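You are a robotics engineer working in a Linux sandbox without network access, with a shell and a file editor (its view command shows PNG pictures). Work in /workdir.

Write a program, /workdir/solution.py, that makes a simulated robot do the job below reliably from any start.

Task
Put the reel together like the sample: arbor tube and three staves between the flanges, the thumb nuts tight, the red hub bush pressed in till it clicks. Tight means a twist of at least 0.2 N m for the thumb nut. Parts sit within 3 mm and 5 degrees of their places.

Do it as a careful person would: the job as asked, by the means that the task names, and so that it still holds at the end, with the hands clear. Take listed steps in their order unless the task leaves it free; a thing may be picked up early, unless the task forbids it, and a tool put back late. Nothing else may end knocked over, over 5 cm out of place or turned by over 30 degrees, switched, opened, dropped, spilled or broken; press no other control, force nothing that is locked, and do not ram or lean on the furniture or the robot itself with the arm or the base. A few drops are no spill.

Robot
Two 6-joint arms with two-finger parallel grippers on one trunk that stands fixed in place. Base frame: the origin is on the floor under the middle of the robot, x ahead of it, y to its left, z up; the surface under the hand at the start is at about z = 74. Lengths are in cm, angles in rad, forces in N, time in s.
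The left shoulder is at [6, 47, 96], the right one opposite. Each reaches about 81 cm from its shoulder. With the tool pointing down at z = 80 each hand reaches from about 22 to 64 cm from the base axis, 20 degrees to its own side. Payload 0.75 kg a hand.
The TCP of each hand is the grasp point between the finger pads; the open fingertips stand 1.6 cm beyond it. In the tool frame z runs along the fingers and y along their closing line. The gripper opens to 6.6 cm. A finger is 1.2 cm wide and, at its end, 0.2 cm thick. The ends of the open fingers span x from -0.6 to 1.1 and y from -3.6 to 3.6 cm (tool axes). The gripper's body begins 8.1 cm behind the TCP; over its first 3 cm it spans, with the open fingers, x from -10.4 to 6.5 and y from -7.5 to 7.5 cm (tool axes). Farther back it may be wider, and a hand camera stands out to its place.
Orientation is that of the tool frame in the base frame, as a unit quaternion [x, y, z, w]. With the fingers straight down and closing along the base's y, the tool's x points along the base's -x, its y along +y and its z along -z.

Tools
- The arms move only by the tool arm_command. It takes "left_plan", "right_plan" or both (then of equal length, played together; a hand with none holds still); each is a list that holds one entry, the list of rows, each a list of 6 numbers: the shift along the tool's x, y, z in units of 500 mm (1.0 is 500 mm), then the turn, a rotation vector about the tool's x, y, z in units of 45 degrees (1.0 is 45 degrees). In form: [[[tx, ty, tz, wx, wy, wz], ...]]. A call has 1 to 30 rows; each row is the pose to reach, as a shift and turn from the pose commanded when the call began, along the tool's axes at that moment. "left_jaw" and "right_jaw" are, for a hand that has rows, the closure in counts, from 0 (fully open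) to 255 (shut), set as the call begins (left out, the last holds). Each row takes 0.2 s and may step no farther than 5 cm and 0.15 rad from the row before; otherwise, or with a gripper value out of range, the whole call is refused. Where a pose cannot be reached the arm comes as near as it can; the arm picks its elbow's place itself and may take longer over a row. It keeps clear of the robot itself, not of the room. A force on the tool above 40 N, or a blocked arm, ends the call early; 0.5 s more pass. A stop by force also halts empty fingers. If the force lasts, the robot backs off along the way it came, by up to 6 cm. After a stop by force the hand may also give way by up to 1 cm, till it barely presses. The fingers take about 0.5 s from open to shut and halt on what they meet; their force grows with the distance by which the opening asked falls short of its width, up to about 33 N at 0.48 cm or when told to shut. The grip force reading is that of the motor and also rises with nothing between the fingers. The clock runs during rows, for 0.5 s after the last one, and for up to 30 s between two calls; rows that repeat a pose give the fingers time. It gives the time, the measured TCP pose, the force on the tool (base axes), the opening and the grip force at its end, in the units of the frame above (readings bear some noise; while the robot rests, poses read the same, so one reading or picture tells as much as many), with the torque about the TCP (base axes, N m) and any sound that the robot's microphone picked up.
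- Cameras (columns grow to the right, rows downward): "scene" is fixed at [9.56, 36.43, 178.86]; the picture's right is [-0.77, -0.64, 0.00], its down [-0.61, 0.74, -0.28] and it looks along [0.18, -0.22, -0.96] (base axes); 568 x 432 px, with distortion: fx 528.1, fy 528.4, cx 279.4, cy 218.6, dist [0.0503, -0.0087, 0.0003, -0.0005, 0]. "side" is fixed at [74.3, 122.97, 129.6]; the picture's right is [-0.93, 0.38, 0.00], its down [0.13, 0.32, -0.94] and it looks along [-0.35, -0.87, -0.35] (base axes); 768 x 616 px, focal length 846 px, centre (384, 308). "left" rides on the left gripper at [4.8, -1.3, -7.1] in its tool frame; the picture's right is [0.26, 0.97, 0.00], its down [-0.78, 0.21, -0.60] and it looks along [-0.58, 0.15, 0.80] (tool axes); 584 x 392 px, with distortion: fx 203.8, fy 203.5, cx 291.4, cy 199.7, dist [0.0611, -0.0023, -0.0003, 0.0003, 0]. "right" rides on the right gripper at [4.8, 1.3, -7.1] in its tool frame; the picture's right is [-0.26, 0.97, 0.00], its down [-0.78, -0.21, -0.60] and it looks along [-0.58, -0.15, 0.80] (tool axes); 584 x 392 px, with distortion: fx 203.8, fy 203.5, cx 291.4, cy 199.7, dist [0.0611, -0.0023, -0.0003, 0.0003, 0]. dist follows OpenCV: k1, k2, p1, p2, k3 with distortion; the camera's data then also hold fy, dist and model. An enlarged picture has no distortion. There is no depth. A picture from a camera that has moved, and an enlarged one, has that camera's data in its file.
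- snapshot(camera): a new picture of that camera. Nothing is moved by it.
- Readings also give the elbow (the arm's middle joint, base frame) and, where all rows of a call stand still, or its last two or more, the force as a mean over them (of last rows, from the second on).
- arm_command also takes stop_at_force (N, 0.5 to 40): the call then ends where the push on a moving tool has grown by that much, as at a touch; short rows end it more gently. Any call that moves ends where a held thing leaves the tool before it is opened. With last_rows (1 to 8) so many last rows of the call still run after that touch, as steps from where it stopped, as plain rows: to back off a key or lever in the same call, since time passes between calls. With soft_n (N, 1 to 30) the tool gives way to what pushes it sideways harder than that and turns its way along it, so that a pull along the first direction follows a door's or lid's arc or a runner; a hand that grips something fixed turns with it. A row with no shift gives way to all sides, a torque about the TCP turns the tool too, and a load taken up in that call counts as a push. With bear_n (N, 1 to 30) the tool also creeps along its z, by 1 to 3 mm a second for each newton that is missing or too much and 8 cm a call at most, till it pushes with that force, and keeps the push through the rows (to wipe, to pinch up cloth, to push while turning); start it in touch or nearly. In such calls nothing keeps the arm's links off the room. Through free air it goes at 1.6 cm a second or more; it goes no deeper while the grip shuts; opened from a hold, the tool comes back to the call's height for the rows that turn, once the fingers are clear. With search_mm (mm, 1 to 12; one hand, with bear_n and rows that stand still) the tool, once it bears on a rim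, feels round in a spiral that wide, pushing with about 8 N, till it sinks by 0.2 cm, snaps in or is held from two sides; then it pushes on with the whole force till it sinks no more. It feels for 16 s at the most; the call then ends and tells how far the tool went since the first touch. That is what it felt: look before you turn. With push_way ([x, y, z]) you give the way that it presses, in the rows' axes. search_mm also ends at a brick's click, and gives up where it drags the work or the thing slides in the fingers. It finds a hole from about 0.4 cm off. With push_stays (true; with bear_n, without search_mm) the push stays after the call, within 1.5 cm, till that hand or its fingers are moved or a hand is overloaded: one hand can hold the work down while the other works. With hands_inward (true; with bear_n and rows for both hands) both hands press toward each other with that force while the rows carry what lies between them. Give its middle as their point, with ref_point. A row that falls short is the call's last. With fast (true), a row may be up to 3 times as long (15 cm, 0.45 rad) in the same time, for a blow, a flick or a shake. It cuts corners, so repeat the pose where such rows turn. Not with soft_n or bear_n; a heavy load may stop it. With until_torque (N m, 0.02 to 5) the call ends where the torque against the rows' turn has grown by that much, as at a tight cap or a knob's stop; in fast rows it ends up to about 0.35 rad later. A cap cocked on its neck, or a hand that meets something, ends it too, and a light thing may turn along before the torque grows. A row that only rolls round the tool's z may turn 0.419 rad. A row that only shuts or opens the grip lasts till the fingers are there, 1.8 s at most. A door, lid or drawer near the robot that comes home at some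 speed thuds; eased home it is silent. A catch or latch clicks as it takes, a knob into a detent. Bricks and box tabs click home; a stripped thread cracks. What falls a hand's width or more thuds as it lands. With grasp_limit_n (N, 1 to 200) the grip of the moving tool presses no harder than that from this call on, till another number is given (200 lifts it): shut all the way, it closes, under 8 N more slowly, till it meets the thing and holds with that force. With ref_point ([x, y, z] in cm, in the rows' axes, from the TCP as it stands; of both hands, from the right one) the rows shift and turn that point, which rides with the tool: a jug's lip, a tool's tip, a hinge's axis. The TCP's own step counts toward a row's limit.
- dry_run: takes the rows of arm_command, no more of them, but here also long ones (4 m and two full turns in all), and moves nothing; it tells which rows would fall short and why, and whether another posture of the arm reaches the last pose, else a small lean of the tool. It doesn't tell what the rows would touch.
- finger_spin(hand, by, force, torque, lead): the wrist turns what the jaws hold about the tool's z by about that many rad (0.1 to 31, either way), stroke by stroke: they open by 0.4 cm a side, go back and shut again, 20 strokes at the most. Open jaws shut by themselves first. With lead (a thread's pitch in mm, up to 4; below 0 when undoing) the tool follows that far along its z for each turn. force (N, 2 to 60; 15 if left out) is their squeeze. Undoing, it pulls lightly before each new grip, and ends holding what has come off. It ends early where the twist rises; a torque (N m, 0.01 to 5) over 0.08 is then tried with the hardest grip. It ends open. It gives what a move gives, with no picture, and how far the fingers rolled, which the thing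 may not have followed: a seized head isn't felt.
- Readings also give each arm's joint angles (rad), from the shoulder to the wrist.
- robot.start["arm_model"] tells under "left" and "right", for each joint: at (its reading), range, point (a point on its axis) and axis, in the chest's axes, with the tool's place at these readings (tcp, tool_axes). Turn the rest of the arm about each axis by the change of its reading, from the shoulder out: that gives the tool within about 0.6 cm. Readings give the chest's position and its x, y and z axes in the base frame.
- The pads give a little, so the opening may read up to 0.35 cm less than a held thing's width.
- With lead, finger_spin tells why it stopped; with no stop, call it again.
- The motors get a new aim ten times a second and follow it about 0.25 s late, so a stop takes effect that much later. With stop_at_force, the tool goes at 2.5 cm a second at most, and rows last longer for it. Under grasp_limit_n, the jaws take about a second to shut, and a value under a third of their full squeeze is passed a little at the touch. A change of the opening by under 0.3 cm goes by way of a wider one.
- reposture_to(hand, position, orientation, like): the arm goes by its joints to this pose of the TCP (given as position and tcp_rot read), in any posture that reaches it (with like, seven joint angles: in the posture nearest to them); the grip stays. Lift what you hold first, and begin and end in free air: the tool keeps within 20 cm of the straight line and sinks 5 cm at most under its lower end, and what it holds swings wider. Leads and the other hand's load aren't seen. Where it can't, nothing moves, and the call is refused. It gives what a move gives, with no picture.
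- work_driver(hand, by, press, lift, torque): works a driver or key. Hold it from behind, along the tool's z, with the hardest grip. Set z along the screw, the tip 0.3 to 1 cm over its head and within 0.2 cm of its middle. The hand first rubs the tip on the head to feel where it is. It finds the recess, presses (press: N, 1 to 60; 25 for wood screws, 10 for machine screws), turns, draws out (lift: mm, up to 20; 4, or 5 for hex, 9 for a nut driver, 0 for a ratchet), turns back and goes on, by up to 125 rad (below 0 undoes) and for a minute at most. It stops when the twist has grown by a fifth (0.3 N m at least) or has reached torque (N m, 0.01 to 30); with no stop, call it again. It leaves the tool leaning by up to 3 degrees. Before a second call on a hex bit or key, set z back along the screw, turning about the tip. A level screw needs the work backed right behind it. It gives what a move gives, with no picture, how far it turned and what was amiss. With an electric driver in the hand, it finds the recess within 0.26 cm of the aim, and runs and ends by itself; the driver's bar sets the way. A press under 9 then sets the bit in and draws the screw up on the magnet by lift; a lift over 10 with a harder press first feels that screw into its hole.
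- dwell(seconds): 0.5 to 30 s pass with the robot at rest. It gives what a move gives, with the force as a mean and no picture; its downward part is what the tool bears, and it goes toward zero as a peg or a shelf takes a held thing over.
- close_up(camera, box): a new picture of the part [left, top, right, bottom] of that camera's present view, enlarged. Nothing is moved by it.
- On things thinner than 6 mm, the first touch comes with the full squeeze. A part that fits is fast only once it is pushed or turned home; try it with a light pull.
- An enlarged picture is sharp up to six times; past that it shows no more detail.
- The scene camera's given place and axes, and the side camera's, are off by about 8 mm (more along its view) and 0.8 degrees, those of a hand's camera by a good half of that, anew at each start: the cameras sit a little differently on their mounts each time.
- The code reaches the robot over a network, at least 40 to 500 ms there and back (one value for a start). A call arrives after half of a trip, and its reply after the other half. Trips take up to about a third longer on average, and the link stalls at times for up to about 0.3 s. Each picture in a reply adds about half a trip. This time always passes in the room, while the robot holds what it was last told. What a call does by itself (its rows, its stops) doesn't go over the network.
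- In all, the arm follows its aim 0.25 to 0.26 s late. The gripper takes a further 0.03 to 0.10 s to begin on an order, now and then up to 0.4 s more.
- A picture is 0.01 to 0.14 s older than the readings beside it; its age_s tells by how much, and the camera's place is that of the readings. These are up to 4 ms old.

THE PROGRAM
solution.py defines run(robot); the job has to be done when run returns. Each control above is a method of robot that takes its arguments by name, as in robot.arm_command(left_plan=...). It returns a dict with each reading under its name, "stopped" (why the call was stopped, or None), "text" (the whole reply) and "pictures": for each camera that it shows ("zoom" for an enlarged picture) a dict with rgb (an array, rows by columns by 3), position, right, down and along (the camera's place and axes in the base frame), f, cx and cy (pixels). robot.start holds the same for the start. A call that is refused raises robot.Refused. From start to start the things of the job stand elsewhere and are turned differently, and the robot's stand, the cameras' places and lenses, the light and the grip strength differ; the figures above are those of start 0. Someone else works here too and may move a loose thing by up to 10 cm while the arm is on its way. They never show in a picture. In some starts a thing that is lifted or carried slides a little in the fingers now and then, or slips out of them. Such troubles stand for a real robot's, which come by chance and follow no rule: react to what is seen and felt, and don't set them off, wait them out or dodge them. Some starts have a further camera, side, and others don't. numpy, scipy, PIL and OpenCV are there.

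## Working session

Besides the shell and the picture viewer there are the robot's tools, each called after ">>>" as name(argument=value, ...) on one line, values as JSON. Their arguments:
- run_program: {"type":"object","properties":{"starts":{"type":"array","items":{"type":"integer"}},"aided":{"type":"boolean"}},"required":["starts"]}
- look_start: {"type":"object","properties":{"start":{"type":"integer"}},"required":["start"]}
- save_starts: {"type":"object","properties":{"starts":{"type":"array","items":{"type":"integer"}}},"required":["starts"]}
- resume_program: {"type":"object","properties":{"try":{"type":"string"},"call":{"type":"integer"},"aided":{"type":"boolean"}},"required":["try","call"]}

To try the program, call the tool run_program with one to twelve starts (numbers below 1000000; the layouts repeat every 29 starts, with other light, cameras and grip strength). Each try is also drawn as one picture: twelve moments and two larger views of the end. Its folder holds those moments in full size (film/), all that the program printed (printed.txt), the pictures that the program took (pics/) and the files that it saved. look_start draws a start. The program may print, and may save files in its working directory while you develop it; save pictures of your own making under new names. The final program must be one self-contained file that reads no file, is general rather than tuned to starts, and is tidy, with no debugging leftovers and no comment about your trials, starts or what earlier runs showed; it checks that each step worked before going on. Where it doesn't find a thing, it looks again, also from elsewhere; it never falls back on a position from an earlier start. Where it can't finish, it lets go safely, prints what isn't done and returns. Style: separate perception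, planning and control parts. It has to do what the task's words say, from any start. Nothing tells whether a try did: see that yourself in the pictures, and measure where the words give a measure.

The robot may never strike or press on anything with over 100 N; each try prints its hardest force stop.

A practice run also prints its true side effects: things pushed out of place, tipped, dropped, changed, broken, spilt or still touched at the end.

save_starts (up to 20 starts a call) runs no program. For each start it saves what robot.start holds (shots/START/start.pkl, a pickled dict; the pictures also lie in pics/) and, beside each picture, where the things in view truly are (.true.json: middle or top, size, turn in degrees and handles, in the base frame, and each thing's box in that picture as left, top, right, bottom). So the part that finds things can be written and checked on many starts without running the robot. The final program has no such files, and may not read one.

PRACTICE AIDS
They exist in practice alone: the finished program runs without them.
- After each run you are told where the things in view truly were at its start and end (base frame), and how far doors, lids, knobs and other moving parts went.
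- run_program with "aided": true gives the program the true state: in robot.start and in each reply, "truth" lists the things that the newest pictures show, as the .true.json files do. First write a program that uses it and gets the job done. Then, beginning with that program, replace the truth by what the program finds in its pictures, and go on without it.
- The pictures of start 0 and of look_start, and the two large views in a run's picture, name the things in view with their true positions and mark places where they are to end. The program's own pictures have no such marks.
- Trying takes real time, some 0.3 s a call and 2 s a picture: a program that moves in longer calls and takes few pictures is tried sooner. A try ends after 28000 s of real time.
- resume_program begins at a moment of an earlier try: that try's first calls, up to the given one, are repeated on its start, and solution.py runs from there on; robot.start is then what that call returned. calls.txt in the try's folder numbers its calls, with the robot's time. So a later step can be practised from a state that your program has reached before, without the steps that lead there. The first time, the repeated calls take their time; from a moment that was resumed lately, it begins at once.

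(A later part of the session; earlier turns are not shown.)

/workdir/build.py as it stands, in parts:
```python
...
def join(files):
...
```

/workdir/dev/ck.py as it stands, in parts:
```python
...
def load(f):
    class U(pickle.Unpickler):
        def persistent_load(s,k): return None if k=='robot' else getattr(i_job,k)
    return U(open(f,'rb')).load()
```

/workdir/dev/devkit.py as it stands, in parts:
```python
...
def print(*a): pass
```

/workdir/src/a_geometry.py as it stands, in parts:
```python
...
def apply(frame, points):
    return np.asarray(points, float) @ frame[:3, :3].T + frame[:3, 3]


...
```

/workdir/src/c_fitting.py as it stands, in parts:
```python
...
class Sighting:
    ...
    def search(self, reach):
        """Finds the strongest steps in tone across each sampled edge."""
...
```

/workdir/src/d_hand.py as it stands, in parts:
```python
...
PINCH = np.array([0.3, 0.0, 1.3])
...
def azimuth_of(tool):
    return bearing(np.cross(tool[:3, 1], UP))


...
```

```bash
cd /workdir; cat src/g_planning.py src/h_arm.py
```

```text
from f_sight import *
# ======================================================================
# Planning
# ======================================================================

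Hold = namedtuple("Hold", "tool width cost opening")
Transfer = namedtuple("Transfer", "hold place")


def leaning(point, azimuths, width, leans, cost=0.0, held_at=PINCH, play=2.2):
    """Holds on one point of a part, from several sides and at several leans in degrees."""
    return [Hold(tool_pose(np.array(point, float), azimuth, math.radians(lean), held_at), width, cost,
                 min(width + play, FULL_OPENING)) for azimuth in azimuths for lean in leans]


def fitting_holds(shape):
    """Ways to hold a part for putting it on the reel, with the tool's pose in the part's frame."""
    leans = (0, 8, 16, 24, 32)
    if shape is STAVE:
        return leaning((0.175, 0, 4.4), (-math.pi / 2, math.pi / 2), 2.05, leans + (-10,))
    if shape is UPPER:
        return leaning(UP * 1.65, np.arange(8) * math.pi / 12, 4.5, leans)
    if shape is NUT:
        return leaning(UP * 1.0, [0], 2.55, [0], held_at=PINCH * UP)
    return leaning(UP * {TUBE: 5.6, BUSH: 1.75}[shape], [0], 2 * shape.radius, leans)


def moving_holds(shape):
    """Ways to hold a part for moving it on the table or turning it over."""
    leans, all_round = range(0, 49, 8), range(-180, 180, 6)
    if shape is UPPER:
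        return leaning(UP * 1.65, np.arange(8) * math.pi / 12, 4.5, leans)
    if shape is not STAVE:
        return leaning(UP * {TUBE: 5.4, NUT: 1.8, BUSH: 1.85}[shape], [0], 2 * shape.radius, all_round)
    holds = leaning((0.175, 0, 4.4), (-math.pi / 2, math.pi / 2), 2.05, leans)
    for angle in (-0.85, -0.55, 0.55, 0.85):
        on_wall = 6 * heading(angle) + (-ROD_CIRCLE, 0, 4.0)
        holds += leaning(on_wall, (angle - math.pi / 2, angle + math.pi / 2), 0.4, leans, 5.0)
    for sense, azimuth in ((1, 0), (-1, math.pi)):
        holds += leaning((-0.05, 0, 4.4), [azimuth], 1.7, sense * np.arange(36, 91, 6), 2.0, play=1.3)
    for sense, lean in itertools.product((1, -1), range(-140, -39, 10)):
        across = pose((0.45, 0, 3), rot((sense * math.pi / 2, 0, 0)))
        holds.append(Hold(across @ tool_pose(np.zeros(3), 0, math.radians(lean)), 6.0, 2.0, FULL_OPENING))
    return holds


def clearance(points, parts):
    return min([part.shape.distance(apply(inv(part.pose), points)).min()
                for part in parts if norm(part.centre - points[0]) < 32] + [5.0])


def stance_cost(linkage, tool, lift, opening, obstacles):
    """How awkward it is to come down on a tool pose from a height; infinite where it cannot be done."""
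    if tool[2, 2] > -0.5 or abs(tool[2, 1]) > 0.25:
        return math.inf
    slack = min(linkage.slack(tool), linkage.slack(raised(tool, lift)))
    if slack < 0 or apply(tool, HAND_BODY)[:, 2].min() < TABLE + 1.2:
        return math.inf
    room = clearance(apply(tool, hand_points(opening)), obstacles)
    if room < 0.3 or not linkage.reaches(tool):
        return math.inf
    twist = wrap(azimuth_of(tool) - bearing(linkage.to_wrist(tool)))
    lean = -math.asin(tool[2, 0])
    return (0.5 * twist ** 2 + 3 * max(lean, -2 * lean) + 30 * abs(tool[2, 1]) + 4 * max(2 - room, 0)
            + 0.3 * max(3 - slack, 0))


def best_stance(linkage, shape, places, tool_in_part, lift, opening, obstacles):
    """Cost and part pose of the easiest way to stand over any of the places with a given hold."""
    options = [(stance_cost(linkage, like @ tool_in_part, lift, opening, obstacles), like)
               for place in places for like in shape.like_poses(place)]
    return min(options, key=lambda option: option[0])


def plan_transfer(linkage, part, holds, places, lift, obstacles):
    """The best of the holds for taking a part to one of the places, or None."""
    best, best_cost = None, math.inf
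    loose = [other for other in obstacles if other.loose and other.shape is not LOWER]
    picks = [(*best_stance(linkage, part.shape, [part.pose], hold.tool, 4.0, hold.opening, obstacles), hold) for hold in holds]
    for cost, like, hold in sorted(picks, key=lambda pick: pick[0]):
        if hold.cost + cost < best_cost:
            placing, place = best_stance(linkage, part.shape, places, hold.tool, lift + 0.5, hold.width + 1, loose)
            if hold.cost + cost + placing < best_cost:
                same = inv(part.pose) @ like
                best, best_cost = Transfer(hold._replace(tool=same @ hold.tool), place @ inv(same)), hold.cost + cost + placing
    return best


def work_margin(right, left, reel):
    """How much reach both arms have to spare for their work on the reel at a pose."""
    tools = [tool_pose(apply(reel, rod) + UP * (ROD_TOP + 6.5), 0, held_at=PINCH * UP) for rod in RODS]
    middle = reel[:3, 3] + UP * (ROD_TOP + 3)
    slanted = tool_pose(middle, bearing(middle - left.shoulder), math.radians(30))
    return min([right.slack(tool) - 0.4 for tool in tools] + [left.slack(slanted)])


def distance_to_way(part, start, end):
    """How far a part stands from the straight way between two points on the table."""
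    points, way = (apply(part.pose, part.shape.hull) - start)[:, :2], (end - start)[:2]
    shares = np.clip(points @ way / max(way @ way, 1e-6), 0, 1)
    return np.linalg.norm(points - np.outer(shares, way), axis=1).min()


def plan_work_spot(bench, right, left):
    """Where to draw the reel so that both arms can work on it, and the parts that are in the way."""
    options, start = [], bench.reel.pose[:3, 3]
    loose = [part for part in bench.parts if part.loose]
    for x, y in itertools.product(np.arange(26, 60, 1.0), np.arange(-22, 8, 1.0)):
        place = upright(x, y, TABLE, yaw_of(bench.reel.pose))
        spot, inside = place[:3, 3], bench.from_edge((x, y))
        if inside > 8.5 and work_margin(right, left, place) > 1.3:
            blockers = [part for part in loose if distance_to_way(part, start, spot) < LOWER.radius + 0.8
                        or distance_to_way(part, spot, spot) < LOWER.radius + (3.5 if part.shape is NUT else 2.0)]
            cost = (0.2 * norm(spot - start) + 8 * len(blockers) + max(11 - inside, 0)
                    + max(3 - work_margin(right, left, place), 0))
            options.append((cost, place, blockers))
    if not options:
        raise Trouble("there is no place where both arms reach the reel")
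    return min(options, key=lambda option: option[0])[1:]


def plan_drag(linkage, bench, shift):
    """Cost and hold for drawing the reel by a shift: on the end of a rod, or on the nut that sits there."""
    options = []
    loose = [part for part in bench.parts if part.loose]
    for rod in RODS:
        height, width = (8.5 if bench.seated(UPPER) else 7.9), 0.58
        if any(norm(nut.seat[:2, 3] - rod[:2]) < 1 for nut in bench.seated(NUT)):
            height, width = STACK_TOP + 1.8, 2.55
        leading = unit(bench.reel.pose[:3, :3] @ rod) @ unit(shift)
        for hold in leaning(rod + UP * height, np.arange(24) * math.pi / 12, width, range(0, 57, 8), play=1.6):
            tool = bench.reel.pose @ hold.tool
            cost = stance_cost(linkage, tool, 4.0, hold.opening, loose + bench.seated(UPPER))
            if cost < math.inf:
                cost += stance_cost(linkage, shifted(tool, shift), 4.0, hold.opening, loose) - 6 * leading
            options.append((cost, hold))
    return min(options, key=lambda option: option[0])


def free_spot(bench, part, mover, user, reel_goal):
    """A clear spot on the table that one arm can bring a part to, as handy as may be for the arm that will use it."""
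    others = np.concatenate([apply(other.pose, other.shape.hull)[:, :2] for other in bench.all_parts(part)])
    way = np.linspace(bench.reel.pose[:2, 3], reel_goal[:2, 3], 12)
    discs = np.r_[way, [other.centre[:2] for other in bench.all_parts(part) if other.shape in (LOWER, UPPER)]]
    options = []
    for distance, angle in itertools.product(np.arange(36, 63, 2.0), np.arange(-1.6, 1.6, 0.05)):
        spot = (mover.shoulder + distance * heading(angle)) * [1, 1, 0] + UP * TABLE
        room = min(np.linalg.norm(others - spot[:2], axis=1).min(), bench.from_edge(spot),
                   np.linalg.norm(discs - spot[:2], axis=1).min() - LOWER.radius - 1.5) - part.shape.radius
        far = max(norm((spot - user.shoulder)[:2]) - 52, 0)
        wanted = 5.0 if part.standing else 10.0
        options.append((0.03 * norm(spot - part.centre) + 0.7 * far - min(room, wanted) + 20 * max(1.5 - room, 0), spot))
    return min(options, key=lambda option: option[0])[1]


def places_at(shape, spot, linkage, tilt):
    """Poses in which to put a part down; one that lies is to point its top at the shoulder."""
    away = bearing(spot - linkage.shoulder)
    if tilt:
        return [shape.resting(spot, away + math.pi + turn, tilt) for turn in (-1.2, -0.8, 0.8, 1.2)]
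    turns = (0, 0.4, -0.4, math.pi, math.pi + 0.4, math.pi - 0.4) if shape is STAVE else (0,)
    return [shape.resting(spot, away + math.pi / 2 + turn) for turn in turns]


def plan_move(bench, part, mover, user, reel_goal):
    """Hold and places for one move that leaves a part handier than it is, or None."""
    shape, spot = part.shape, free_spot(bench, part, mover, user, reel_goal)
    for tilt in shape.tilts:
        places = places_at(shape, spot, user, tilt)
        plan = plan_transfer(mover, part, moving_holds(shape), places, 3.0, bench.all_parts(part))
        if plan:
            return plan
    return None


def watching_pose(linkage, reel):
    """A tool pose beside the reel from which the hand's camera overlooks it."""
    toward = bearing(reel[:3, 3] - linkage.shoulder)
    return tool_pose(reel[:3, 3] - 17 * heading(toward) + 15 * UP, toward + 0.2, 0.25)


def lookouts(linkage):
    """Tool poses from which the hand's camera looks straight down on the table."""
    inward = -math.copysign(1, linkage.shoulder[1])
    return [tool_pose(linkage.shoulder + distance * heading(inward * angle) + height * UP, inward * angle, 0.6)
            for distance, angle, height in ((46, 0.9, -2), (42, 0.3, 4), (62, 0.6, 4))]
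from d_hand import *
# ======================================================================
# Control: one arm
# ======================================================================

CLEAR_HEIGHT = TABLE + 13


class Arm:
    """Moves one arm in spite of sag and friction.

    A joint only moves once its command leads it by half the width of its friction band, so the
    commands run that much ahead and return to the middle of the band when a move is over.
    """

    BAND = np.array([6.0, 14.0, 7.0, 3.0, 5.5, 5.0]) / 1000
    SAG = np.array([0, 2.8, 2.5, 0, 0, 0]) / 1000
    GIVE = np.array([0, 5.0, 4.5, 12.0, 12.0, 0]) / 1000

    def __init__(self, robot, side):
        start = robot.start
        self.robot, self.side = robot, side
        chest = pose(start["chest position"], squared_up(np.array(start["chest axes"]).T))
        self.nominal, self.linkage = (Linkage(start["arm_model"][side], chest) for _ in range(2))
        self.held, self.sounds, self.in_step = None, "", False
        self.trim = np.zeros((2, 6))
        self.take(start)
        self.command = self.rest_command()

    def reading(self, name):
        return self.reply[f"{self.side}_{name}"]

    @property
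    def tool(self):
        return self.linkage.forward(self.joints)

    @property
    def opening(self):
        return self.reading("grip_width")

    @property
    def twist(self):
        return self.reading("wrist_torque")[2]

    def take(self, reply):
        self.reply = reply
        self.sounds += str(reply.get("heard", ""))
        self.joints = np.array(self.reading("joint angles"))[JOINTS]
        self.refine(pose(self.reading("position"), Rotation.from_quat(self.reading("tcp_rot")).as_matrix()))

    def refine(self, read):
        """Corrects the coarse joint readings so that they account for a read pose."""
        now, jacobian = self.nominal.jacobian(self.joints)
        scale = np.array([1, 1, 1, 20, 20, 20.0]) / 0.012
        weighted = jacobian * scale[:, None]
        self.read = read
        self.joints = self.joints + np.linalg.solve(weighted.T @ weighted + np.eye(6) / 0.003 ** 2,
                                                    weighted.T @ (gap(read, now) * scale))

    def lag(self, joints, sense=0.0, push=0.0):
        """Reading less command for joints that move in the given sense (-1 to 1)."""
        own, carried = self.nominal.burden(joints)
        load = self.held.shape.weight if self.held else 0.0
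        return (own * self.SAG + carried * (load - push) * self.GIVE - sense * self.BAND
                + (1 - sense) / 2 * self.trim[0] + (1 + sense) / 2 * self.trim[1])

    def rest_command(self, push=0.0):
        """The command that keeps the tool where it is, bearing down with a force."""
        return self.nominal.forward(self.joints - self.lag(self.joints, push=push))

    def send(self, commands, opening=None, **options):
        """Plays tool poses as rows; returns False where a limit on the torque ended them."""
        if opening is not None:
            options[f"{self.side}_jaw"] = int(np.clip(round(255 * (1 - opening / FULL_OPENING)), 0, 255))
        for first in range(0, len(commands), 30):
            batch = commands[first:first + 30]
            steps = [inv(self.command) @ command for command in batch]
            rows = [np.r_[step[:3, 3] / 50, rotvec(step) * 4 / math.pi].tolist() for step in steps]
            self.take(self.robot.arm_command(**{f"{self.side}_plan": [rows]}, **options))
            self.command = batch[-1]
            note("send", side=self.side, q=self.joints, lag=np.linalg.solve(self.nominal.jacobian(self.joints)[1], gap(self.read, self.command)), J=self.nominal.jacobian(self.joints)[1], w=np.r_[self.reading("wrist_force"), self.reading("wrist_torque")], own=self.nominal.burden(self.joints)[0], read=self.read, command=self.command)
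            stop = self.reply["stopped"]
            if stop:
                self.command, self.in_step = self.read, False
                if "torque grew" in stop:
                    return False
                raise Trouble(f"the {self.side} arm {stop}")
            if self.held and self.opening < 0.15:
                raise Trouble(f"the {self.held.shape.name} has slipped out")
        return True

    def synchronise(self):
        """Rows count from the commanded pose, so an absolute move makes that pose known."""
        goal = self.rest_command()
        with contextlib.suppress(self.robot.Refused):
            self.take(self.robot.reposture_to(hand=self.side, position=goal[:3, 3].tolist(), like=self.reading("joint angles"),
                                              orientation=Rotation.from_matrix(goal[:3, :3]).as_quat().tolist()))
            self.in_step = not self.reply["stopped"]
            self.command = goal if self.in_step else self.read
        say("sync", self.side, self.in_step, gap(self.rest_command(), goal).round(2))

    def follow(self, path, free=True, **options):
        """Moves through joint readings, one a row.  A move that ends in free air trims the bands' edges."""
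        if not self.in_step:
            self.synchronise()
        previous, sense, commands = self.joints, np.zeros(6), []
        for joints in path:
            sense = np.clip(sense + (joints - previous) / 0.001, -1, 1)
            commands.append(joints - self.lag(joints, sense))
            previous = joints
        commands += [commands[-1], previous - self.lag(previous)]
        poses = [self.command]
        for command in map(self.nominal.forward, commands):
            step = gap(command, poses[-1])
            count = int(max(norm(step[:3]) / 4.8, norm(step[3:]) / 0.145)) + 1
            poses += [between(poses[-1], command, (k + 1) / count) for k in range(count)]
        note("before", start=self.joints)
        self.send(poses[1:], **options)
        note("follow", side=self.side, goal=previous, sense=sense, got=self.joints, trim=self.trim.copy(), free=free, n=len(path))
        if free:
            miss = self.joints - previous
            self.in_step &= np.abs(miss).max() < 0.03
            self.trim += 0.25 * np.array([sense == -1, sense == 1]) * np.clip(miss, -0.01, 0.01)
            self.trim = np.clip(self.trim, -0.012, 0.012)

    def straight(self, seed, goal, step):
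        """Joint readings along a straight line, eased at both ends."""
        start, path = self.linkage.forward(seed), [seed]
        for share in eased(gap(goal, start), step):
            path.append(self.linkage.inverse(self.linkage.drawn_in(between(start, goal, share)), path[-1]))
        return path[1:]

    def glide(self, goal, step=2.0, **options):
        self.follow(self.straight(self.joints, goal, step), **options)

    def miss(self, goal, point):
        """How far a point that rides with the tool is from where it would be at the goal."""
        return apply(goal, point) - apply(self.tool, point)

    def home_in(self, goal, tolerance, point=PINCH, tries=6):
        """Repeats small corrections till a point on the tool is within a level distance of its goal."""
        for _ in range(tries):
            miss = self.miss(goal, point)
            if norm(miss[:2]) < tolerance and abs(miss[2]) < max(0.15, tolerance) and norm(gap(goal, self.tool)[3:]) < 0.014:
                break
            self.glide(goal, 1.0)

    def lifted_clear(self, tool):
        """The pose, raised till the hand and what it holds are above everything on the table."""
        points = np.r_[hand_points(0), apply(self.held.grip, self.held.shape.hull)] if self.held else hand_points(0)
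        return self.linkage.drawn_in(raised(tool, max(CLEAR_HEIGHT - apply(tool, points)[:, 2].min(), 0)))

    def travel(self, goal, **options):
        """Goes up, swings across and comes down on a pose."""
        path = self.straight(self.joints, self.lifted_clear(self.tool), 2.5)
        first, last = path[-1], self.linkage.inverse(self.lifted_clear(goal))
        stages = [self.linkage.forward(first + (last - first) * share) for share in np.linspace(0, 1, 9)]
        extent = sum(np.abs(gap(after, before)) for before, after in zip(stages, stages[1:]))
        for share in eased(extent, 2.8):
            joints = first + (last - first) * share
            path.append(self.linkage.inverse(self.lifted_clear(self.linkage.forward(joints)), joints))
        self.follow(path + self.straight(path[-1], goal, 2.0), **options)

    def set_opening(self, opening):
        self.send([self.command] * 3, opening)

    def roll(self, angle, step=0.4, **options):
        """Turns the last joint alone; tells whether it went all the way."""
        count = int(abs(angle) / step) + 1
        return self.send([self.command @ upright(0, 0, 0, angle * k / count) for k in range(count + 1)], **options)

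    def press(self, force):
        """Bears down on what the tool touches."""
        goal = self.rest_command(force)
        count = int(norm(gap(goal, self.command)[:3]) / 0.6) + 1
        self.send([between(self.command, goal, (k + 1) / count) for k in range(count)] + [goal])

    def park(self):
        """Folds the arm in over the robot's own stand, out of the scene camera's way."""
        inward = -math.copysign(1.7, self.linkage.shoulder[1])
        goal = tool_pose(self.linkage.shoulder + 25 * heading(inward) + 2 * UP, inward)
        if norm(gap(goal, self.tool)) > 2:
            self.travel(goal)


def eased(extent, step):
    """Shares of a move, one for each row, that start and end gently."""
    count = int(max(norm(extent[:3]) / step, norm(extent[3:]) / 0.09)) + 1
    shares = np.arange(1, count + 1) / count
    return shares ** 2 * (3 - 2 * shares)
```

```bash
cd /workdir; cat src/i_job.py; cat L S V; cat sub.py dev/off.py dev/ck.py
```

```text
from g_planning import *
from h_arm import *
# ======================================================================
# Control: the job
# ======================================================================

STROKE = 2.7
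# Twist read at the wrist for a tight nut: the 0.2 N m asked for, the wrist's own friction and a margin.
TIGHT = 0.35


class Job:
    def __init__(self, robot):
        self.robot = robot
        self.right, self.left = self.arms = [Arm(robot, side) for side in ("right", "left")]
        self.cameras = {arm: HandCamera(robot, arm) for arm in self.arms}
        self.scene, self.bench = Camera(robot, "scene"), Bench()
        self.calibrated = self.shaken = False

    def arm_for(self, shape):
        return self.left if shape in (UPPER, BUSH) else self.right

    def other(self, arm):
        return self.left if arm is self.right else self.right

    def use(self, arm):
        for other in self.arms:
            if other is not arm:
                other.park()

    def overviews(self):
        """Yields cameras with pictures of the table: the scene camera, then each hand's from several places."""
        self.use(None)
        overview = self.scene.shoot()
        self.bench.find_table(overview)
        yield self.scene, overview
        for arm, camera in self.cameras.items():
            self.use(arm)
            for tool in lookouts(arm.linkage):
                arm.travel(tool, opening=FULL_OPENING)
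                yield camera, camera.shoot()

    def locate_reel(self):
        """Returns the camera that has found the lower flange, and where."""
        for camera, overview in self.overviews():
            if self.bench.find_reel(camera, overview):
                return camera, self.bench.reel.pose
        raise Trouble("the lower flange is not to be seen")

    def take_stock(self):
        """Finds the reel and all parts that are not yet fast on it anew."""
        bench, seen = self.bench, False
        bench.parts = [part for part in bench.parts if part.fast]
        for camera, overview in self.overviews():
            seen = bench.find_reel(camera, overview) or seen
            if seen and bench.find_parts(camera, overview):
                break
        say("STOCK", [(p.shape.name[-4:], *p.centre.round(1).tolist(), round(tilt_of(p.pose), 2)) for p in bench.all_parts() if not p.fast])
        truth()
        if not seen:
            raise Trouble("the reel is not to be seen")

    def prepare(self):
        """Calibrates the arms and the cameras on the bare lower flange."""
        _, before = self.locate_reel()
        self.calibrate(self.left, 2.0)
        self.calibrate(self.right, 0.3)
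        measured = self.bench.reel.pose
        camera, after = self.locate_reel()
        if camera is self.scene:
            if norm(gap(after, before)[:3]) > 0.6:
                raise Trouble("the lower flange has been moved")
            camera.offset += gap(measured, after)[:3]
        self.calibrated = True
        self.take_stock()

    def calibrate(self, arm, doubt):
        self.use(arm)
        camera, flange = self.cameras[arm], self.bench.reel.pose
        camera.fixes = []
        toward = bearing(flange[:3, 3] - arm.linkage.shoulder)
        distance = norm((flange[:3, 3] - arm.linkage.shoulder)[:2])
        views = ((12, 0, 22, 0), (8, 0.25, 18, 0), (4, 0.1, 22, -0.7), (4, -0.1, 16, 0.7), (8, -0.25, 20, 0), (30, -0.1, 16, 0), (24, 0.1, 30, 0))
        for number, (short, aside, height, twist) in enumerate(views):
            radius = min(distance, 62) - short
            point = (arm.linkage.shoulder + radius * heading(toward + aside)) * [1, 1, 0] + UP * (TABLE + height)
            sight = flange[:3, 3] - point
            azimuth = toward + np.clip(wrap(bearing(sight) - toward) + twist, -1.5, 1.5)
            lean = np.clip(math.atan2(sight @ heading(azimuth) + 5, height + 8) - 0.4, 0, 0.7)
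            arm.travel(arm.linkage.drawn_in(tool_pose(point, azimuth, lean)))
            if number == 0:
                camera.calibrate_mount()
            if camera.take_fix(self.bench.reel.pose):
                self.bench.move_reel(camera.calibrate_arm(flange, doubt))
        say(arm.side, len(camera.fixes), "off", (arm.linkage.offsets * 1000).round(), "base", arm.linkage.base.round(2), "rms", camera.res[:-15].reshape(-1, 6).std(0).round(1), "mount", gap(camera.mount, camera.given_mount).round(3), self.bench.reel.centre.round(2))
        if len(camera.fixes) < 4:
            raise Trouble(f"the {arm.side} camera does not make out the lower flange")

    def observe(self, arm, part, doubt=2.0):
        camera = self.cameras[arm]
        if part is self.bench.reel:
            self.bench.view_reel(camera.shoot(), doubt=doubt)
        elif not self.bench.refresh(camera.shoot(), part, doubt):
            raise Trouble(f"the {part.shape.name} is not where it was")

    def grasp(self, arm, part, hold):
        self.use(arm)
        top = apply(part.pose, part.shape.hull)[:, 2].max()
        hover = max(top - apply(part.pose @ hold.tool, PINCH)[2], 0.8) + 2.0
        arm.travel(raised(part.pose @ hold.tool, hover), opening=hold.opening)
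        self.observe(arm, part)
        arm.home_in(raised(part.pose @ hold.tool, hover - 0.7), (hold.opening - hold.width) / 7)
        arm.glide(part.pose @ hold.tool, 0.8)
        self.observe(arm, part, 0.7)
        arm.home_in(part.pose @ hold.tool, 0.08)
        say("grasp miss", arm.miss(part.pose @ hold.tool, PINCH).round(2))
        arm.set_opening(0)
        say("width", arm.opening, hold.width, arm.reading("grip_force"))
        if not -0.5 < arm.opening - hold.width < 0.3 or arm.opening < 0.15:
            raise Trouble(f"the fingers missed the {part.shape.name}")

    def pick(self, arm, part, hold):
        self.grasp(arm, part, hold)
        grip = inv(arm.tool) @ part.pose
        part.grip = shifted(grip, [0, -apply(grip @ hold.tool, PINCH)[1], 0])
        part.hand, arm.held = arm, part
        arm.glide(raised(arm.tool, 3), 1.0)

    def release(self, arm, play):
        """Takes the push off, opens the fingers a little and draws them up."""
        part, arm.held = arm.held, None
        if part:
            part.pose, part.grip = arm.tool @ part.grip, None
        arm.press(0)
        arm.set_opening(arm.opening + play)
        arm.glide(raised(arm.tool, 4.5), 0.8)

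    def put_down(self, part, place):
        arm = part.hand
        arm.travel(raised(place @ inv(part.grip), 2.0))
        self.bench.view_grip(self.cameras[arm].shoot(), part)
        arm.glide(raised(place @ inv(part.grip), -0.1), 0.4, free=False)
        self.release(arm, 1.4)
        part.pose = place

    def set_aside(self, part, reel_goal):
        """Moves a loose part to where it is out of the way and handier."""
        user = self.arm_for(part.shape)
        for arm in (user, self.other(user)):
            plan = plan_move(self.bench, part, arm.linkage, user.linkage, reel_goal)
            if plan:
                self.pick(arm, part, plan.hold)
                self.put_down(part, plan.place)
                self.observe(arm, part)
                return
        raise Trouble(f"the {part.shape.name} cannot be reached")

    def drag_reel(self, goal):
        bench = self.bench
        for arm, share in itertools.product(self.arms, (1.0, 0.5)):
            shift = share * (goal[:3, 3] - bench.reel.pose[:3, 3]) * [1, 1, 0]
            cost, hold = plan_drag(arm.linkage, bench, shift)
            if cost < math.inf:
                self.grasp(arm, bench.reel, hold)
                grip = inv(arm.tool) @ bench.reel.pose
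                arm.glide(shifted(arm.tool, shift), 0.7, free=False)
                bench.move_reel(arm.tool @ grip)
                self.release(arm, 1.6)
                bench.view_reel(self.cameras[arm].shoot(), doubt=3.0, twist=1.05)
                return
        raise Trouble("the reel cannot be reached")

    def bring_reel(self):
        """Draws the reel to where both arms can work on it."""
        linkages = (self.right.linkage, self.left.linkage)
        for _ in range(4):
            if work_margin(*linkages, self.bench.reel.pose) > 0:
                return
            goal, blockers = plan_work_spot(self.bench, *linkages)
            say("work spot", goal[:2, 3], [p.shape.name for p in blockers])
            for part in blockers:
                self.set_aside(part, goal)
            self.drag_reel(goal)
        raise Trouble("the reel did not come within reach")

    def fetch(self, shape):
        """Picks up a loose part in a hold that suits its seat."""
        bench, arm = self.bench, self.arm_for(shape)
        for _ in range(5):
            places = [bench.reel.pose @ seat for seat in bench.free_seats(shape)]
            parts = sorted((part for part in bench.of_shape(shape) if part.loose),
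                           key=lambda part: norm(part.centre - arm.linkage.shoulder))
            if not parts:
                raise Trouble(f"no loose {shape.name} is to be seen")
            parts = [part for part in parts if norm((part.centre - bench.reel.centre)[:2]) < LOWER.radius + 2] or parts
            for part in parts:
                plan = plan_transfer(arm.linkage, part, fitting_holds(shape), places, ENTRY[shape] + 1.2, bench.all_parts(part))
                if plan:
                    self.pick(arm, part, plan.hold)
                    return part
            self.set_aside(parts[0], bench.reel.pose)
        raise Trouble(f"there is no way to take the {shape.name} to the reel")

    def insert(self, part):
        """Takes a held part to a free seat and starts it there; returns the seat and the tool's pose at it."""
        bench, shape, arm = self.bench, part.shape, part.hand
        camera = self.cameras[arm]
        if shape is UPPER:
            camera = self.cameras[self.right]
            self.right.travel(watching_pose(self.right.linkage, bench.reel.pose), opening=FULL_OPENING)
            spot = bench.reel.centre + 5 * UP
            fixed = bench.view_reel(camera.shoot(spot, 13))

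        def look(doubt):
            if shape is not UPPER:
                return bench.view_reel(camera.shoot(), part, doubt) @ seat @ inv(part.grip)
            bench.view_grip(camera.shoot(spot, 13), part)
            return fixed @ seat @ inv(part.grip)

        loose = [other for other in bench.parts if other.loose]
        places = [bench.reel.pose @ seat for seat in bench.free_seats(shape)]
        cost, place = best_stance(arm.linkage, shape, places, inv(part.grip), 0.0, arm.opening, loose)
        if cost == math.inf:
            raise Trouble(f"the {shape.name} cannot be brought to its seat")
        seat = inv(bench.reel.pose) @ place
        arm.travel(raised(place @ inv(part.grip), ENTRY[shape] + 2.2))
        nose = apply(inv(seat), apply(seat, shape.middle) - shape.middle)
        arm.home_in(raised(look(2.0), ENTRY[shape] + 0.8), 0.15, apply(part.grip, nose))
        for attempt in range(10):
            home = shifted(look(0.5), heading(2.4 * attempt) * 0.03 * max(attempt - 2, 0))
            tip = apply(part.grip, nose)
            arm.home_in(raised(home, ENTRY[shape] + 0.35), 0.06, tip)
            say("over", arm.miss(raised(home, ENTRY[shape]), tip).round(2))
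            arm.glide(raised(home, ENTRY[shape] - 0.8), 0.2, free=False)
            say("down", arm.miss(raised(home, ENTRY[shape]), tip).round(2), arm.reading("wrist_force"))
            home = look(0.5)
            short = -arm.miss(home, apply(part.grip, nose))
            say("seen", shape.name, (short - UP * ENTRY[shape]).round(2), gap(arm.tool, home)[3:].round(3))
            if short[2] < ENTRY[shape] - 0.3 and tilt_of(arm.tool @ inv(home)) < 0.06 and norm(short[:2]) < 0.35:
                return seat, home
            arm.glide(raised(arm.tool, 0.9), 0.3)
        raise Trouble(f"the {shape.name} does not go in")

    def set_in(self, part):
        """Lowers a held part onto its seat, lets go and checks how it sits."""
        arm = part.hand
        arm.sounds = ""
        seat, home = self.insert(part)
        arm.glide(raised(home, -0.3), 0.4, free=False)
        say("home", arm.miss(home, part.grip[:3, 3]).round(2), arm.reading("wrist_force"))
        fast = part.shape is not BUSH or self.press_till_click(arm, (8, 14, 20))
        self.release(arm, 0.9)
        self.confirm(arm, part, seat)
        part.fast = fast

    def confirm(self, arm, part, seat):
        self.bench.check_seat(self.cameras[arm].shoot(), part, seat)
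        if part.seat is None:
            raise Trouble(f"the {part.shape.name} does not sit in its place")

    def press_till_click(self, arm, forces):
        for force in forces:
            arm.press(force)
            say("press", force, apply(arm.tool, TIPS).round(2), arm.reading("wrist_force"), arm.opening)
            if "snap" in arm.sounds or "click" in arm.sounds:
                return True
        return False

    def centre_on(self, part, height, tolerance):
        """Brings the right hand's axis over a part on the reel, the fingertips a height over its seat."""
        arm = self.right
        reel = self.bench.view_reel(self.cameras[arm].shoot(), doubt=1.0)
        goal = tool_pose(apply(reel @ part.seat, UP * height), azimuth_of(arm.tool), held_at=TIPS)
        say("centre", arm.miss(goal, TIPS).round(2))
        arm.home_in(goal, tolerance, TIPS)

    def start_nut(self, nut):
        arm = self.right
        seat, home = self.insert(nut)
        arm.glide(raised(home, 0.2), 0.2, free=False)
        nut.seat, nut.grip, arm.held = seat, None, None
        self.run_down(nut, 4)

    def run_down(self, nut, least):
        """Spins a gripped nut down its rod, stroke by stroke, till the twist rises."""
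        arm = self.right
        for stroke in range(12):
            if not arm.roll(STROKE - arm.joints[5], 0.3, until_torque=0.1) and stroke >= least:
                break
            say("stroke", arm.twist, arm.opening, arm.reading("wrist_force"))
            arm.roll(-STROKE - arm.joints[5], opening=3.6)
            self.centre_on(nut, 1.0, 0.16)
            self.grip_nut()
        arm.synchronise()
        self.release(arm, 0.9)
        self.confirm(arm, nut, nut.seat)

    def tighten(self, nut):
        """Grips a nut deep in the fingers and turns it, bearing down so that the reel stays put."""
        arm, twists = self.right, []
        self.use(arm)
        toward = bearing(nut.centre - arm.linkage.shoulder)
        beside_hub = toward + wrap(bearing(nut.centre - self.bench.reel.centre) - toward, math.pi)
        arm.travel(tool_pose(apply(nut.pose, UP * 5.2), beside_hub + 0.35, held_at=TIPS), opening=3.6)
        for height in (3.8, 1.3, 0.4):
            self.centre_on(nut, height, 0.1)
        self.grip_nut()
        arm.press(8)
        while len(twists) < 9 and sum(twists[-2:]) < 2 * TIGHT + 0.08:
            arm.roll(0.12)
            twists.append(arm.twist)
        say("TWISTS", twists, arm.opening)
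        nut.fast = sum(sorted(twists)[-2:]) > 2 * TIGHT
        if max(twists) < 0.2:
            arm.press(0)
            self.run_down(nut, 0)
        else:
            self.release(arm, 1.1)
            self.bench.view_reel(self.cameras[arm].shoot(), doubt=3.0, twist=0.8)

    def grip_nut(self):
        self.right.set_opening(0)
        if not 1.95 < self.right.opening < 2.8:
            raise Trouble("the fingers missed the thumb nut")

    def press_home(self, bush):
        arm = self.right
        self.use(arm)
        toward = bearing(bush.centre - arm.linkage.shoulder)
        arm.travel(tool_pose(apply(bush.pose, UP * 6.0), toward, held_at=TIPS), opening=3.1)
        self.centre_on(bush, 4.0, 0.08)
        arm.sounds = ""
        arm.glide(raised(arm.tool, -1.8), 0.3, free=False)
        bush.fast = self.press_till_click(arm, (8, 14, 20, 26))
        self.release(arm, 0.0)

    def fit(self, shape):
        part = self.fetch(shape)
        if shape is NUT:
            self.start_nut(part)
        else:
            self.set_in(part)

    def open_steps(self):
        """What is still to be done, in order: a description, a method and its argument."""
        steps = []
        for shape in SEATS:
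            steps += [(f"fit the {shape.name}", self.fit, shape)] * len(self.bench.free_seats(shape))
            for part in self.bench.seated(shape):
                if not part.fast:
                    steps.append((f"fasten the {shape.name}", self.fasten, part))
        return steps

    def fasten(self, part):
        if part.shape is NUT:
            self.tighten(part)
        elif part.shape is BUSH:
            self.press_home(part)
        else:
            self.use(self.right)
            self.right.travel(watching_pose(self.right.linkage, self.bench.reel.pose), opening=FULL_OPENING)
            self.confirm(self.right, part, part.seat)
            part.fast = True

    def free_hands(self):
        """Puts back what a hand still holds and draws the fingers off the work."""
        for arm in self.arms:
            if arm.held and arm.opening > 0.15:
                self.put_down(arm.held, arm.held.pose)
            elif arm.held or arm.tool[2, 3] < CLEAR_HEIGHT + 1:
                self.release(arm, 1.0)

    def work(self):
        """Does the open steps in turn; after any trouble it frees the hands and takes stock."""
        troubles, fewest = 0, math.inf
        while (steps := self.open_steps()) and troubles < 7:
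            troubles, fewest = (0, len(steps)) if len(steps) < fewest else (troubles + 1, fewest)
            checkpoint(self, f"{len(steps)} {self.shaken}")
            try:
                if self.shaken:
                    self.free_hands()
                if not self.calibrated:
                    self.prepare()
                elif self.shaken:
                    self.take_stock()
                self.shaken = False
                self.bring_reel()
                _, action, subject = self.open_steps()[0]
                action(subject)
                truth("lower", getattr(subject, "shape", subject).name.split()[-1])
            except (Trouble, self.robot.Refused) as trouble:
                say("TROUBLE", trouble)
                print(f"Trouble: {trouble}")
                self.shaken = True

    def finish(self):
        """Leaves the hands empty and clear, and tells what is not done."""
        for action in (self.free_hands, self.free_hands, self.right.park, self.left.park):
            with contextlib.suppress(Trouble, self.robot.Refused):
                action()
        undone = [description for description, _, _ in self.open_steps()]
        say("RESULT", undone)
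        print(f"Not done: {', '.join(undone)}." if undone else "The reel is put together.")


def run(robot):
    job = Job(robot)
    try:
        job.work()
    finally:
        job.finish()
#!/bin/bash
# L [run-dir] : log of the newest run
d=${1:-$(ls -d /workdir/runs/* | tail -1)}; echo $d; sed 's/ sd \[[^]]*\]//; s/  */ /g' $d/log.txt | cut -c1-170
#!/bin/bash
# S prefix : digest of runs
for d in /workdir/runs/$1*; do ./L $d | grep -E "runs/|TROUBLE|RESULT|Error|File|heard|${2:-XXX}" | sed 's/EXTRA arm_command//; s/; the commanded pose.*//'; done
#!/usr/bin/env python
import sys,glob; sys.path.append('/workdir'); from mont import mont; import cv2
a=sys.argv[1:]; d=a.pop(0) if a[0].startswith('runs') else sorted(glob.glob('/workdir/runs/*'))[-1]
n=len(a); cols=1 if n==1 else 2 if n<=6 else 3
mont([cv2.imread('%s/v%03d.jpg'%(d,int(k))) for k in a],cols,'/workdir/view/a.png',{1:1,2:.55,3:.4}[cols])
def sub(f,a,b,n=1):
    f='/workdir/'+f
    s=open(f).read(); assert s.count(a)>=1,(f,a); assert n==0 or s.count(a)==n,(f,a,s.count(a)); open(f,'w').write(s.replace(a,b))
def cut(f,a,b,new):
    f='/workdir/'+f
    s=open(f).read(); i=s.index(a); j=s.index(b,i+1) if b else len(s); open(f,'w').write(s[:i]+new+s[j:])
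from viz import *; from g_planning import *; import pickle,glob,builtins
builtins.say=lambda*a:print(*a); builtins.note=lambda*a,**k:None
SHOWN=[]
def _show(p,S,t=''): SHOWN.append((p,list(S),t))
builtins.show=_show
SHAPES={s.name:s for s in(LOWER,UPPER,TUBE,STAVE,NUT,BUSH)}
def rundir(d=None):
    return sorted(glob.glob('/workdir/runs/%s*'%(d or '')))[-1]
def notes(d=None): return pickle.load(open(rundir(d)+'/notes.pkl','rb'))
def picture(k):
    P=k['pose']; p=Picture(dict(rgb=cv2.imdecode(k['png'],1),f=k['f'],cx=k['centre'][0]+.5,cy=k['centre'][1]+.5,position=P[:3,3],right=P[:3,0],down=P[:3,1],along=P[:3,2]))
    p.covered=np.unpackbits(k['covered'])[:p.covered.size].reshape(p.covered.shape)>0; p.things=k['things']; p.text=k['text']; p.k=k['k']; return p
def pics(d=None): return {k['k']:k for kind,n,k in notes(d) if kind=='pic'}
def sights(p):
    S=[Sighting(p,[Unknown(p.pose)],SHAPES[n],[Unknown(T)]) for n,T,G,u in p.things]; fit(S,(3,)); return S
def crop(p,S,c,r,size=600,gamma=.6,text=None):
    q=p.pixels_of(c); h=r*p.pixels_per_cm(c); s=size/(2*h)
    M=np.array([[s,0,size/2-s*q[0]],[0,s,size/2-s*q[1]]]); im=cv2.warpAffine((255*(p.rgb[...,::-1]/255.)**gamma).astype(np.uint8),M,(size,size),flags=cv2.INTER_CUBIC)
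    for x in S:
        if x.picture is p and len(x.edges):
            px,_=x.outline(x.in_camera()); ok=np.abs(x.miss)<1.3*x.tolerance() if len(x.miss)==len(px) else np.zeros(len(px),bool)
            for a,o in zip(px*s+M[:,2],ok): cv2.circle(im,tuple((a*8).round().astype(int).tolist()),12,(0,255,0) if o else (255,0,255),-1,cv2.LINE_AA,3)
    if text: cv2.putText(im,text,(4,16),0,0.5,(0,255,255),1)
    return im
if __name__=='__main__':
    # off.py RUN radius k... : crops around the origin of the last thing
    P=pics(sys.argv[1].strip('-')); ims=[]
    for k in sys.argv[3:]:
        p=picture(P[int(k)]); ims.append(crop(p,sights(p),p.things[-1][1][:3,3],float(sys.argv[2]),text=k))
    mont(ims,min(len(ims),2 if len(ims)<5 else 3),'/workdir/view/a.png',1 if len(ims)<5 else .7)
import sys; sys.path+=['/workdir/dev']
from off import *
import i_job,pickle
from i_job import *
def load(f):
    class U(pickle.Unpickler):
        def persistent_load(s,k): return None if k=='robot' else getattr(i_job,k)
    return U(open(f,'rb')).load()
```

```bash
cd /workdir; cat dev/m2.py; python - <<'E'
import pickle,re,numpy as np
np.set_printoptions(precision=2,suppress=True,linewidth=200)
P=pickle.load(open('runs/029_start14/probe.pkl','rb'))
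print(len(P))
for T,t in P[:3]: print(T[:3,3],t[:700]);print()
E
```

```text
def main(robot,job):
    import re
    job=Job(robot); job.locate_reel()
    try: job.calibrate(job.right,2.0)
    except Trouble as t: say(t)
    arm=job.right; rng=np.random.default_rng(0); out=[]
    arm.travel(tool_pose(np.array([40,-25,90.]),0.5))
    for k in range(150):
        y=rng.uniform(-25,0); z=rng.choice([75.5,79,83,87]); az=rng.uniform(-1.5,3.0); lean=rng.choice([0,0,0.3,0.6])
        a=tool_pose(np.array([34,y,z]),az,lean); b=shifted(a,[-22,0,0])
        if not arm.linkage.reaches(a): continue
        rows=[np.r_[s[:3,3]/50,rotvec(s)*4/math.pi].tolist() for s in [inv(arm.command)@between(a,b,i/22) for i in range(23)]]
        try: r=robot.r.dry_run(right_plan=[rows])
        except robot.Refused as e: say('ref',e); continue
        out.append((a,r['text']))
    say(out[0][1]); say(out[1][1]); pickle.dump(out,open('probe.pkl','wb'))
138
[34.08 -9.37 84.3 ] right hand would fall short: row 14, 15, 16, 17, 18, 19, 20, 21, 22, 23 (row 14: the arm would meet the robot's body; short by 0.7 cm and 0.0 rad; no clear posture reaches the last pose from here)

[ 34.42 -24.83  76.74] right hand would fall short: row 16, 17, 18, 19, 20, 21, 22, 23 (row 16: the arm would meet the robot's body; short by 1.2 cm and 0.0 rad; no clear posture reaches the last pose from here)

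[33.94 -9.91 88.33] every row is in reach
```

```bash
cd /workdir; ./S 028
```

```text
/workdir/runs/028_start10
[810] TROUBLE the fingers missed the thumb nut
[814] RESULT ['fasten the thumb nut', 'fasten the thumb nut', 'fasten the thumb nut', 'fit the hub bush']
/workdir/runs/028_start11
[496] TROUBLE the left arm stopped in row 17 (left hand): the arm was blocked (arm near the robot's body)
[535] TROUBLE the fingers missed the hub bush
[545] TROUBLE the left arm stopped in row 16 (left hand): the arm was blocked (arm near the robot's body)
[584] TROUBLE the fingers missed the hub bush
[594] TROUBLE the left arm stopped in row 16 (left hand): the arm was blocked (arm near the robot's body)
[633] TROUBLE the fingers missed the hub bush
[643] TROUBLE the left arm stopped in row 16 (left hand): the arm was blocked (arm near the robot's body)
[682] TROUBLE the fingers missed the hub bush
[687] RESULT ['fit the hub bush']
/workdir/runs/028_start12
[609]  {'heard': 'snap'}
[614] RESULT []
/workdir/runs/028_start13
[532]  {'heard': 'snap'}
[537] RESULT []
/workdir/runs/028_start14
[45] TROUBLE the right camera does not make out the lower flange
[87] TROUBLE the right camera does not make out the lower flange
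[129] TROUBLE the right camera does not make out the lower flange
[171] TROUBLE the right camera does not make out the lower flange
[214] TROUBLE the right camera does not make out the lower flange
[257] TROUBLE the right camera does not make out the lower flange
[299] TROUBLE the right camera does not make out the lower flange
[341] TROUBLE the right camera does not make out the lower flange
[342] RESULT ['fit the arbor tube', 'fit the stave', 'fit the stave', 'fit the stave', 'fit the upper flange', 'fit the thumb nut', 'fit the thumb nut', 'fit the thumb nu
/workdir/runs/028_start15
[160] TROUBLE the stave is not where it was
[318] TROUBLE the reel is not where it was
[385] TROUBLE the right arm stopped in row 12 (right hand): the force on the tool passed its limit at 42 N (the readings are from after the stop)
[464] TROUBLE the right arm stopped in row 12 (right hand): the force on the tool passed its limit at 40 N (the readings are from after the stop)
[523] TROUBLE the right arm stopped in row 11 (right hand): the force on the tool passed its limit at 46 N (the readings are from after the stop)
[586] TROUBLE the right arm stopped in row 10 (right hand): the force on the tool passed its limit at 43 N (the readings are from after the stop)
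[696] TROUBLE the right arm stopped in row 10 (right hand): the force on the tool passed its limit at 45 N (the readings are from after the stop)
[740] TROUBLE the right arm stopped in row 7 (right hand): the force on the tool passed its limit at 46 N (the readings are from after the stop)
[751] RESULT ['fit the thumb nut', 'fit the thumb nut', 'fasten the thumb nut', 'fit the hub bush']
/workdir/runs/028_start16
[122] TROUBLE the right arm stopped in row 9 (right hand): the held thing left the tool
[461] TROUBLE the thumb nut is not where it was
[686]  {'heard': 'snap'}
[691] RESULT []
/workdir/runs/028_start17
[334] TROUBLE the thumb nut is not where it was
[380] TROUBLE the fingers missed the thumb nut
[607]  {'heard': 'snap'}
[613] RESULT []
/workdir/runs/028_start19
[60] TROUBLE there is no place where both arms reach the reel
[73] TROUBLE there is no place where both arms reach the reel
[86] TROUBLE there is no place where both arms reach the reel
[99] TROUBLE there is no place where both arms reach the reel
[112] TROUBLE there is no place where both arms reach the reel
[125] TROUBLE there is no place where both arms reach the reel
[138] TROUBLE there is no place where both arms reach the reel
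[151] TROUBLE there is no place where both arms reach the reel
[151] RESULT ['fit the arbor tube', 'fit the stave', 'fit the stave', 'fit the stave', 'fit the upper flange', 'fit the thumb nut', 'fit the thumb nut', 'fit the thumb nu
/workdir/runs/028_start7
[79] TROUBLE the stave is not where it was
[327] TROUBLE the reel is not where it was
[367] TROUBLE the reel is not where it was
[409] TROUBLE the right arm stopped in row 8 (right hand): the force on the tool passed its limit at 45 N (the readings are from after the stop)
[458] TROUBLE the right arm stopped in row 10 (right hand): the force on the tool passed its limit at 42 N (the readings are from after the stop)
[506] TROUBLE the right arm stopped in row 8 (right hand): the force on the tool passed its limit at 45 N (the readings are from after the stop)
[603] TROUBLE the reel is not where it was
[740] TROUBLE the thumb nut is not where it was
[742] RESULT ['fit the thumb nut', 'fasten the thumb nut', 'fasten the thumb nut', 'fit the hub bush']
/workdir/runs/028_start8
[571]  {'heard': 'snap'}
[576] RESULT []
/workdir/runs/028_start9
[507]  {'heard': 'snap'}
[512] RESULT []
```

```bash
cd /workdir; cat > /tmp/p.py <<'E'
import sys; sys.path+=['/workdir/dev','/workdir/src','/workdir']
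from ck import *
import re
np.set_printoptions(precision=1,suppress=True,linewidth=200)
P=pickle.load(open('runs/029_start14/probe.pkl','rb'))
job=load(sorted(glob.glob('runs/028_start14/ck_*.pkl'))[0]); L=job.right.nominal
rows=[]
for T,t in P:
    m=re.search(r'\(row (\d+): ([^;]*); short by ([\d.]+)',t)
    az=azimuth_of(T); lean=-math.asin(T[2,0]); p=apply(T,PINCH)
    if m: rows.append((round(p[2],1),round(lean,1),round(az,1),round(p[1]),round(34-(int(m[1])-1)+float(m[3]),1),m[2][-12:],m[3]))
    else: rows.append((round(p[2],1),round(lean,1),round(az,1),round(p[1]),None,'',''))
rows.sort(key=lambda r:r[:3])
for k,g in itertools.groupby(rows,key=lambda r:r[:2]):
    print(k,' '.join('%s/%s:%s%s'%(r[2],r[3],r[4],'' if 'body' in r[5] or not r[5] else '('+r[5]+')') for r in g))
E
python /tmp/p.py
```

```text
(np.float64(75.5), -0.0) -1.4/-19:24.0 -1.1/-25:24.2 -0.9/-3:24.2 -0.7/-8:23.5 -0.5/-4:22.6 -0.0/-4:20.5 -0.0/-8:20.4 -0.0/-23:20.5 1.3/-9:24.2 1.7/-22:24.2 1.8/-2:24.2 1.9/-1:24.4 2.4/-23:24.0 2.4/-2:24.0 2.6/-3:23.5 2.8/-16:22.4 2.9/-4:22.1
(np.float64(75.5), 0.3) -0.7/-8:25.5 -0.6/-23:25.0 -0.5/-5:24.8 -0.2/-5:26.1 0.0/-3:26.7 1.4/-22:25.6 2.7/-6:21.2
(np.float64(75.5), 0.6) -1.3/-15:26.9 -1.1/-14:27.5 -0.8/-10:27.8 -0.3/-5:27.5 0.3/-4:28.2 2.6/-25:20.2
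(np.float64(79.0), -0.0) -1.4/-18:23.5 -0.4/-2:21.4 0.1/-7:19.8 0.3/-7:20.6 0.4/-24:21.5 0.4/-23:21.3 0.8/-1:22.8 1.3/-3:23.5 1.7/-8:23.5 1.7/-11:23.7 2.0/-11:23.8 2.9/-12:21.1 2.9/-11:21.4
(np.float64(79.0), 0.3) -0.9/-14:24.4 -0.6/-20:23.8 -0.2/-22:22.3 0.1/-3:21.6 0.6/-4:23.9 1.4/0:23.9 1.6/-21:23.4 1.7/-15:23.3 1.8/-8:23.2 1.9/-1:23.1 2.0/-13:22.9 2.2/-2:22.5
(np.float64(79.0), 0.6) -1.2/-23:25.5 -1.2/-9:25.5 -1.0/-8:26.0 -0.9/-6:26.0 -0.8/-20:26.0 0.7/0:26.8 1.5/-3:24.1 2.0/-23:22.3 2.0/-13:22.5 2.0/0:22.4 2.1/-20:22.2 2.1/-7:22.2 2.9/-7:19.2 3.0/-12:19.1
(np.float64(83.0), -0.0) -1.3/-9:21.7 -1.3/-5:21.5 -1.2/-21:21.5 -0.9/-8:21.2 -0.8/-13:20.9 -0.7/0:20.7 -0.2/-12:19.3 0.3/-10:19.4 0.5/-17:20.2 0.9/-11:21.0 0.9/-16:21.2 1.0/-1:21.3 1.1/-23:21.4 1.7/-9:21.6 1.8/-4:21.6 1.8/-23:21.6 2.5/-24:20.7 2.7/-12:20.1
(np.float64(83.0), 0.3) -1.3/-3:21.8 -0.1/-16:19.0 -0.1/-1:19.0 1.4/-19:21.8 1.6/-19:21.6 2.1/-13:21.3 2.2/-7:21.2 2.7/-22:20.1
(np.float64(83.0), 0.6) -1.1/-13:22.1 -0.7/-2:21.5 -0.5/-17:20.8 1.6/-13:21.8 1.6/-4:21.8 1.9/-1:21.4 2.5/-21:20.5 2.7/-13:19.9 2.7/-15:20.1
(np.float64(87.0), -0.0) -1.5/-22:None -1.3/-12:None -1.1/-15:None -0.9/-3:None -0.8/-9:None -0.4/-11:None 0.3/-11:None 0.3/-16:None 0.3/-22:None 0.4/-6:None 1.1/-6:None 1.5/-10:None 2.0/-7:None 2.0/-12:None 2.2/-4:None 2.2/0:None 2.4/-1:None 2.4/-17:None 2.7/-15:None 2.9/-5:None 3.0/-10:None
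(np.float64(87.0), 0.3) -1.4/-24:None -0.1/-7:None 0.9/-10:None 1.0/-18:None 1.3/-24:None 1.3/-7:None 2.8/-11:None 2.8/-21:None 3.0/-14:None
(np.float64(87.0), 0.6) -1.2/-19:None -0.9/-6:None 0.1/-20:None 1.2/-13:None
```

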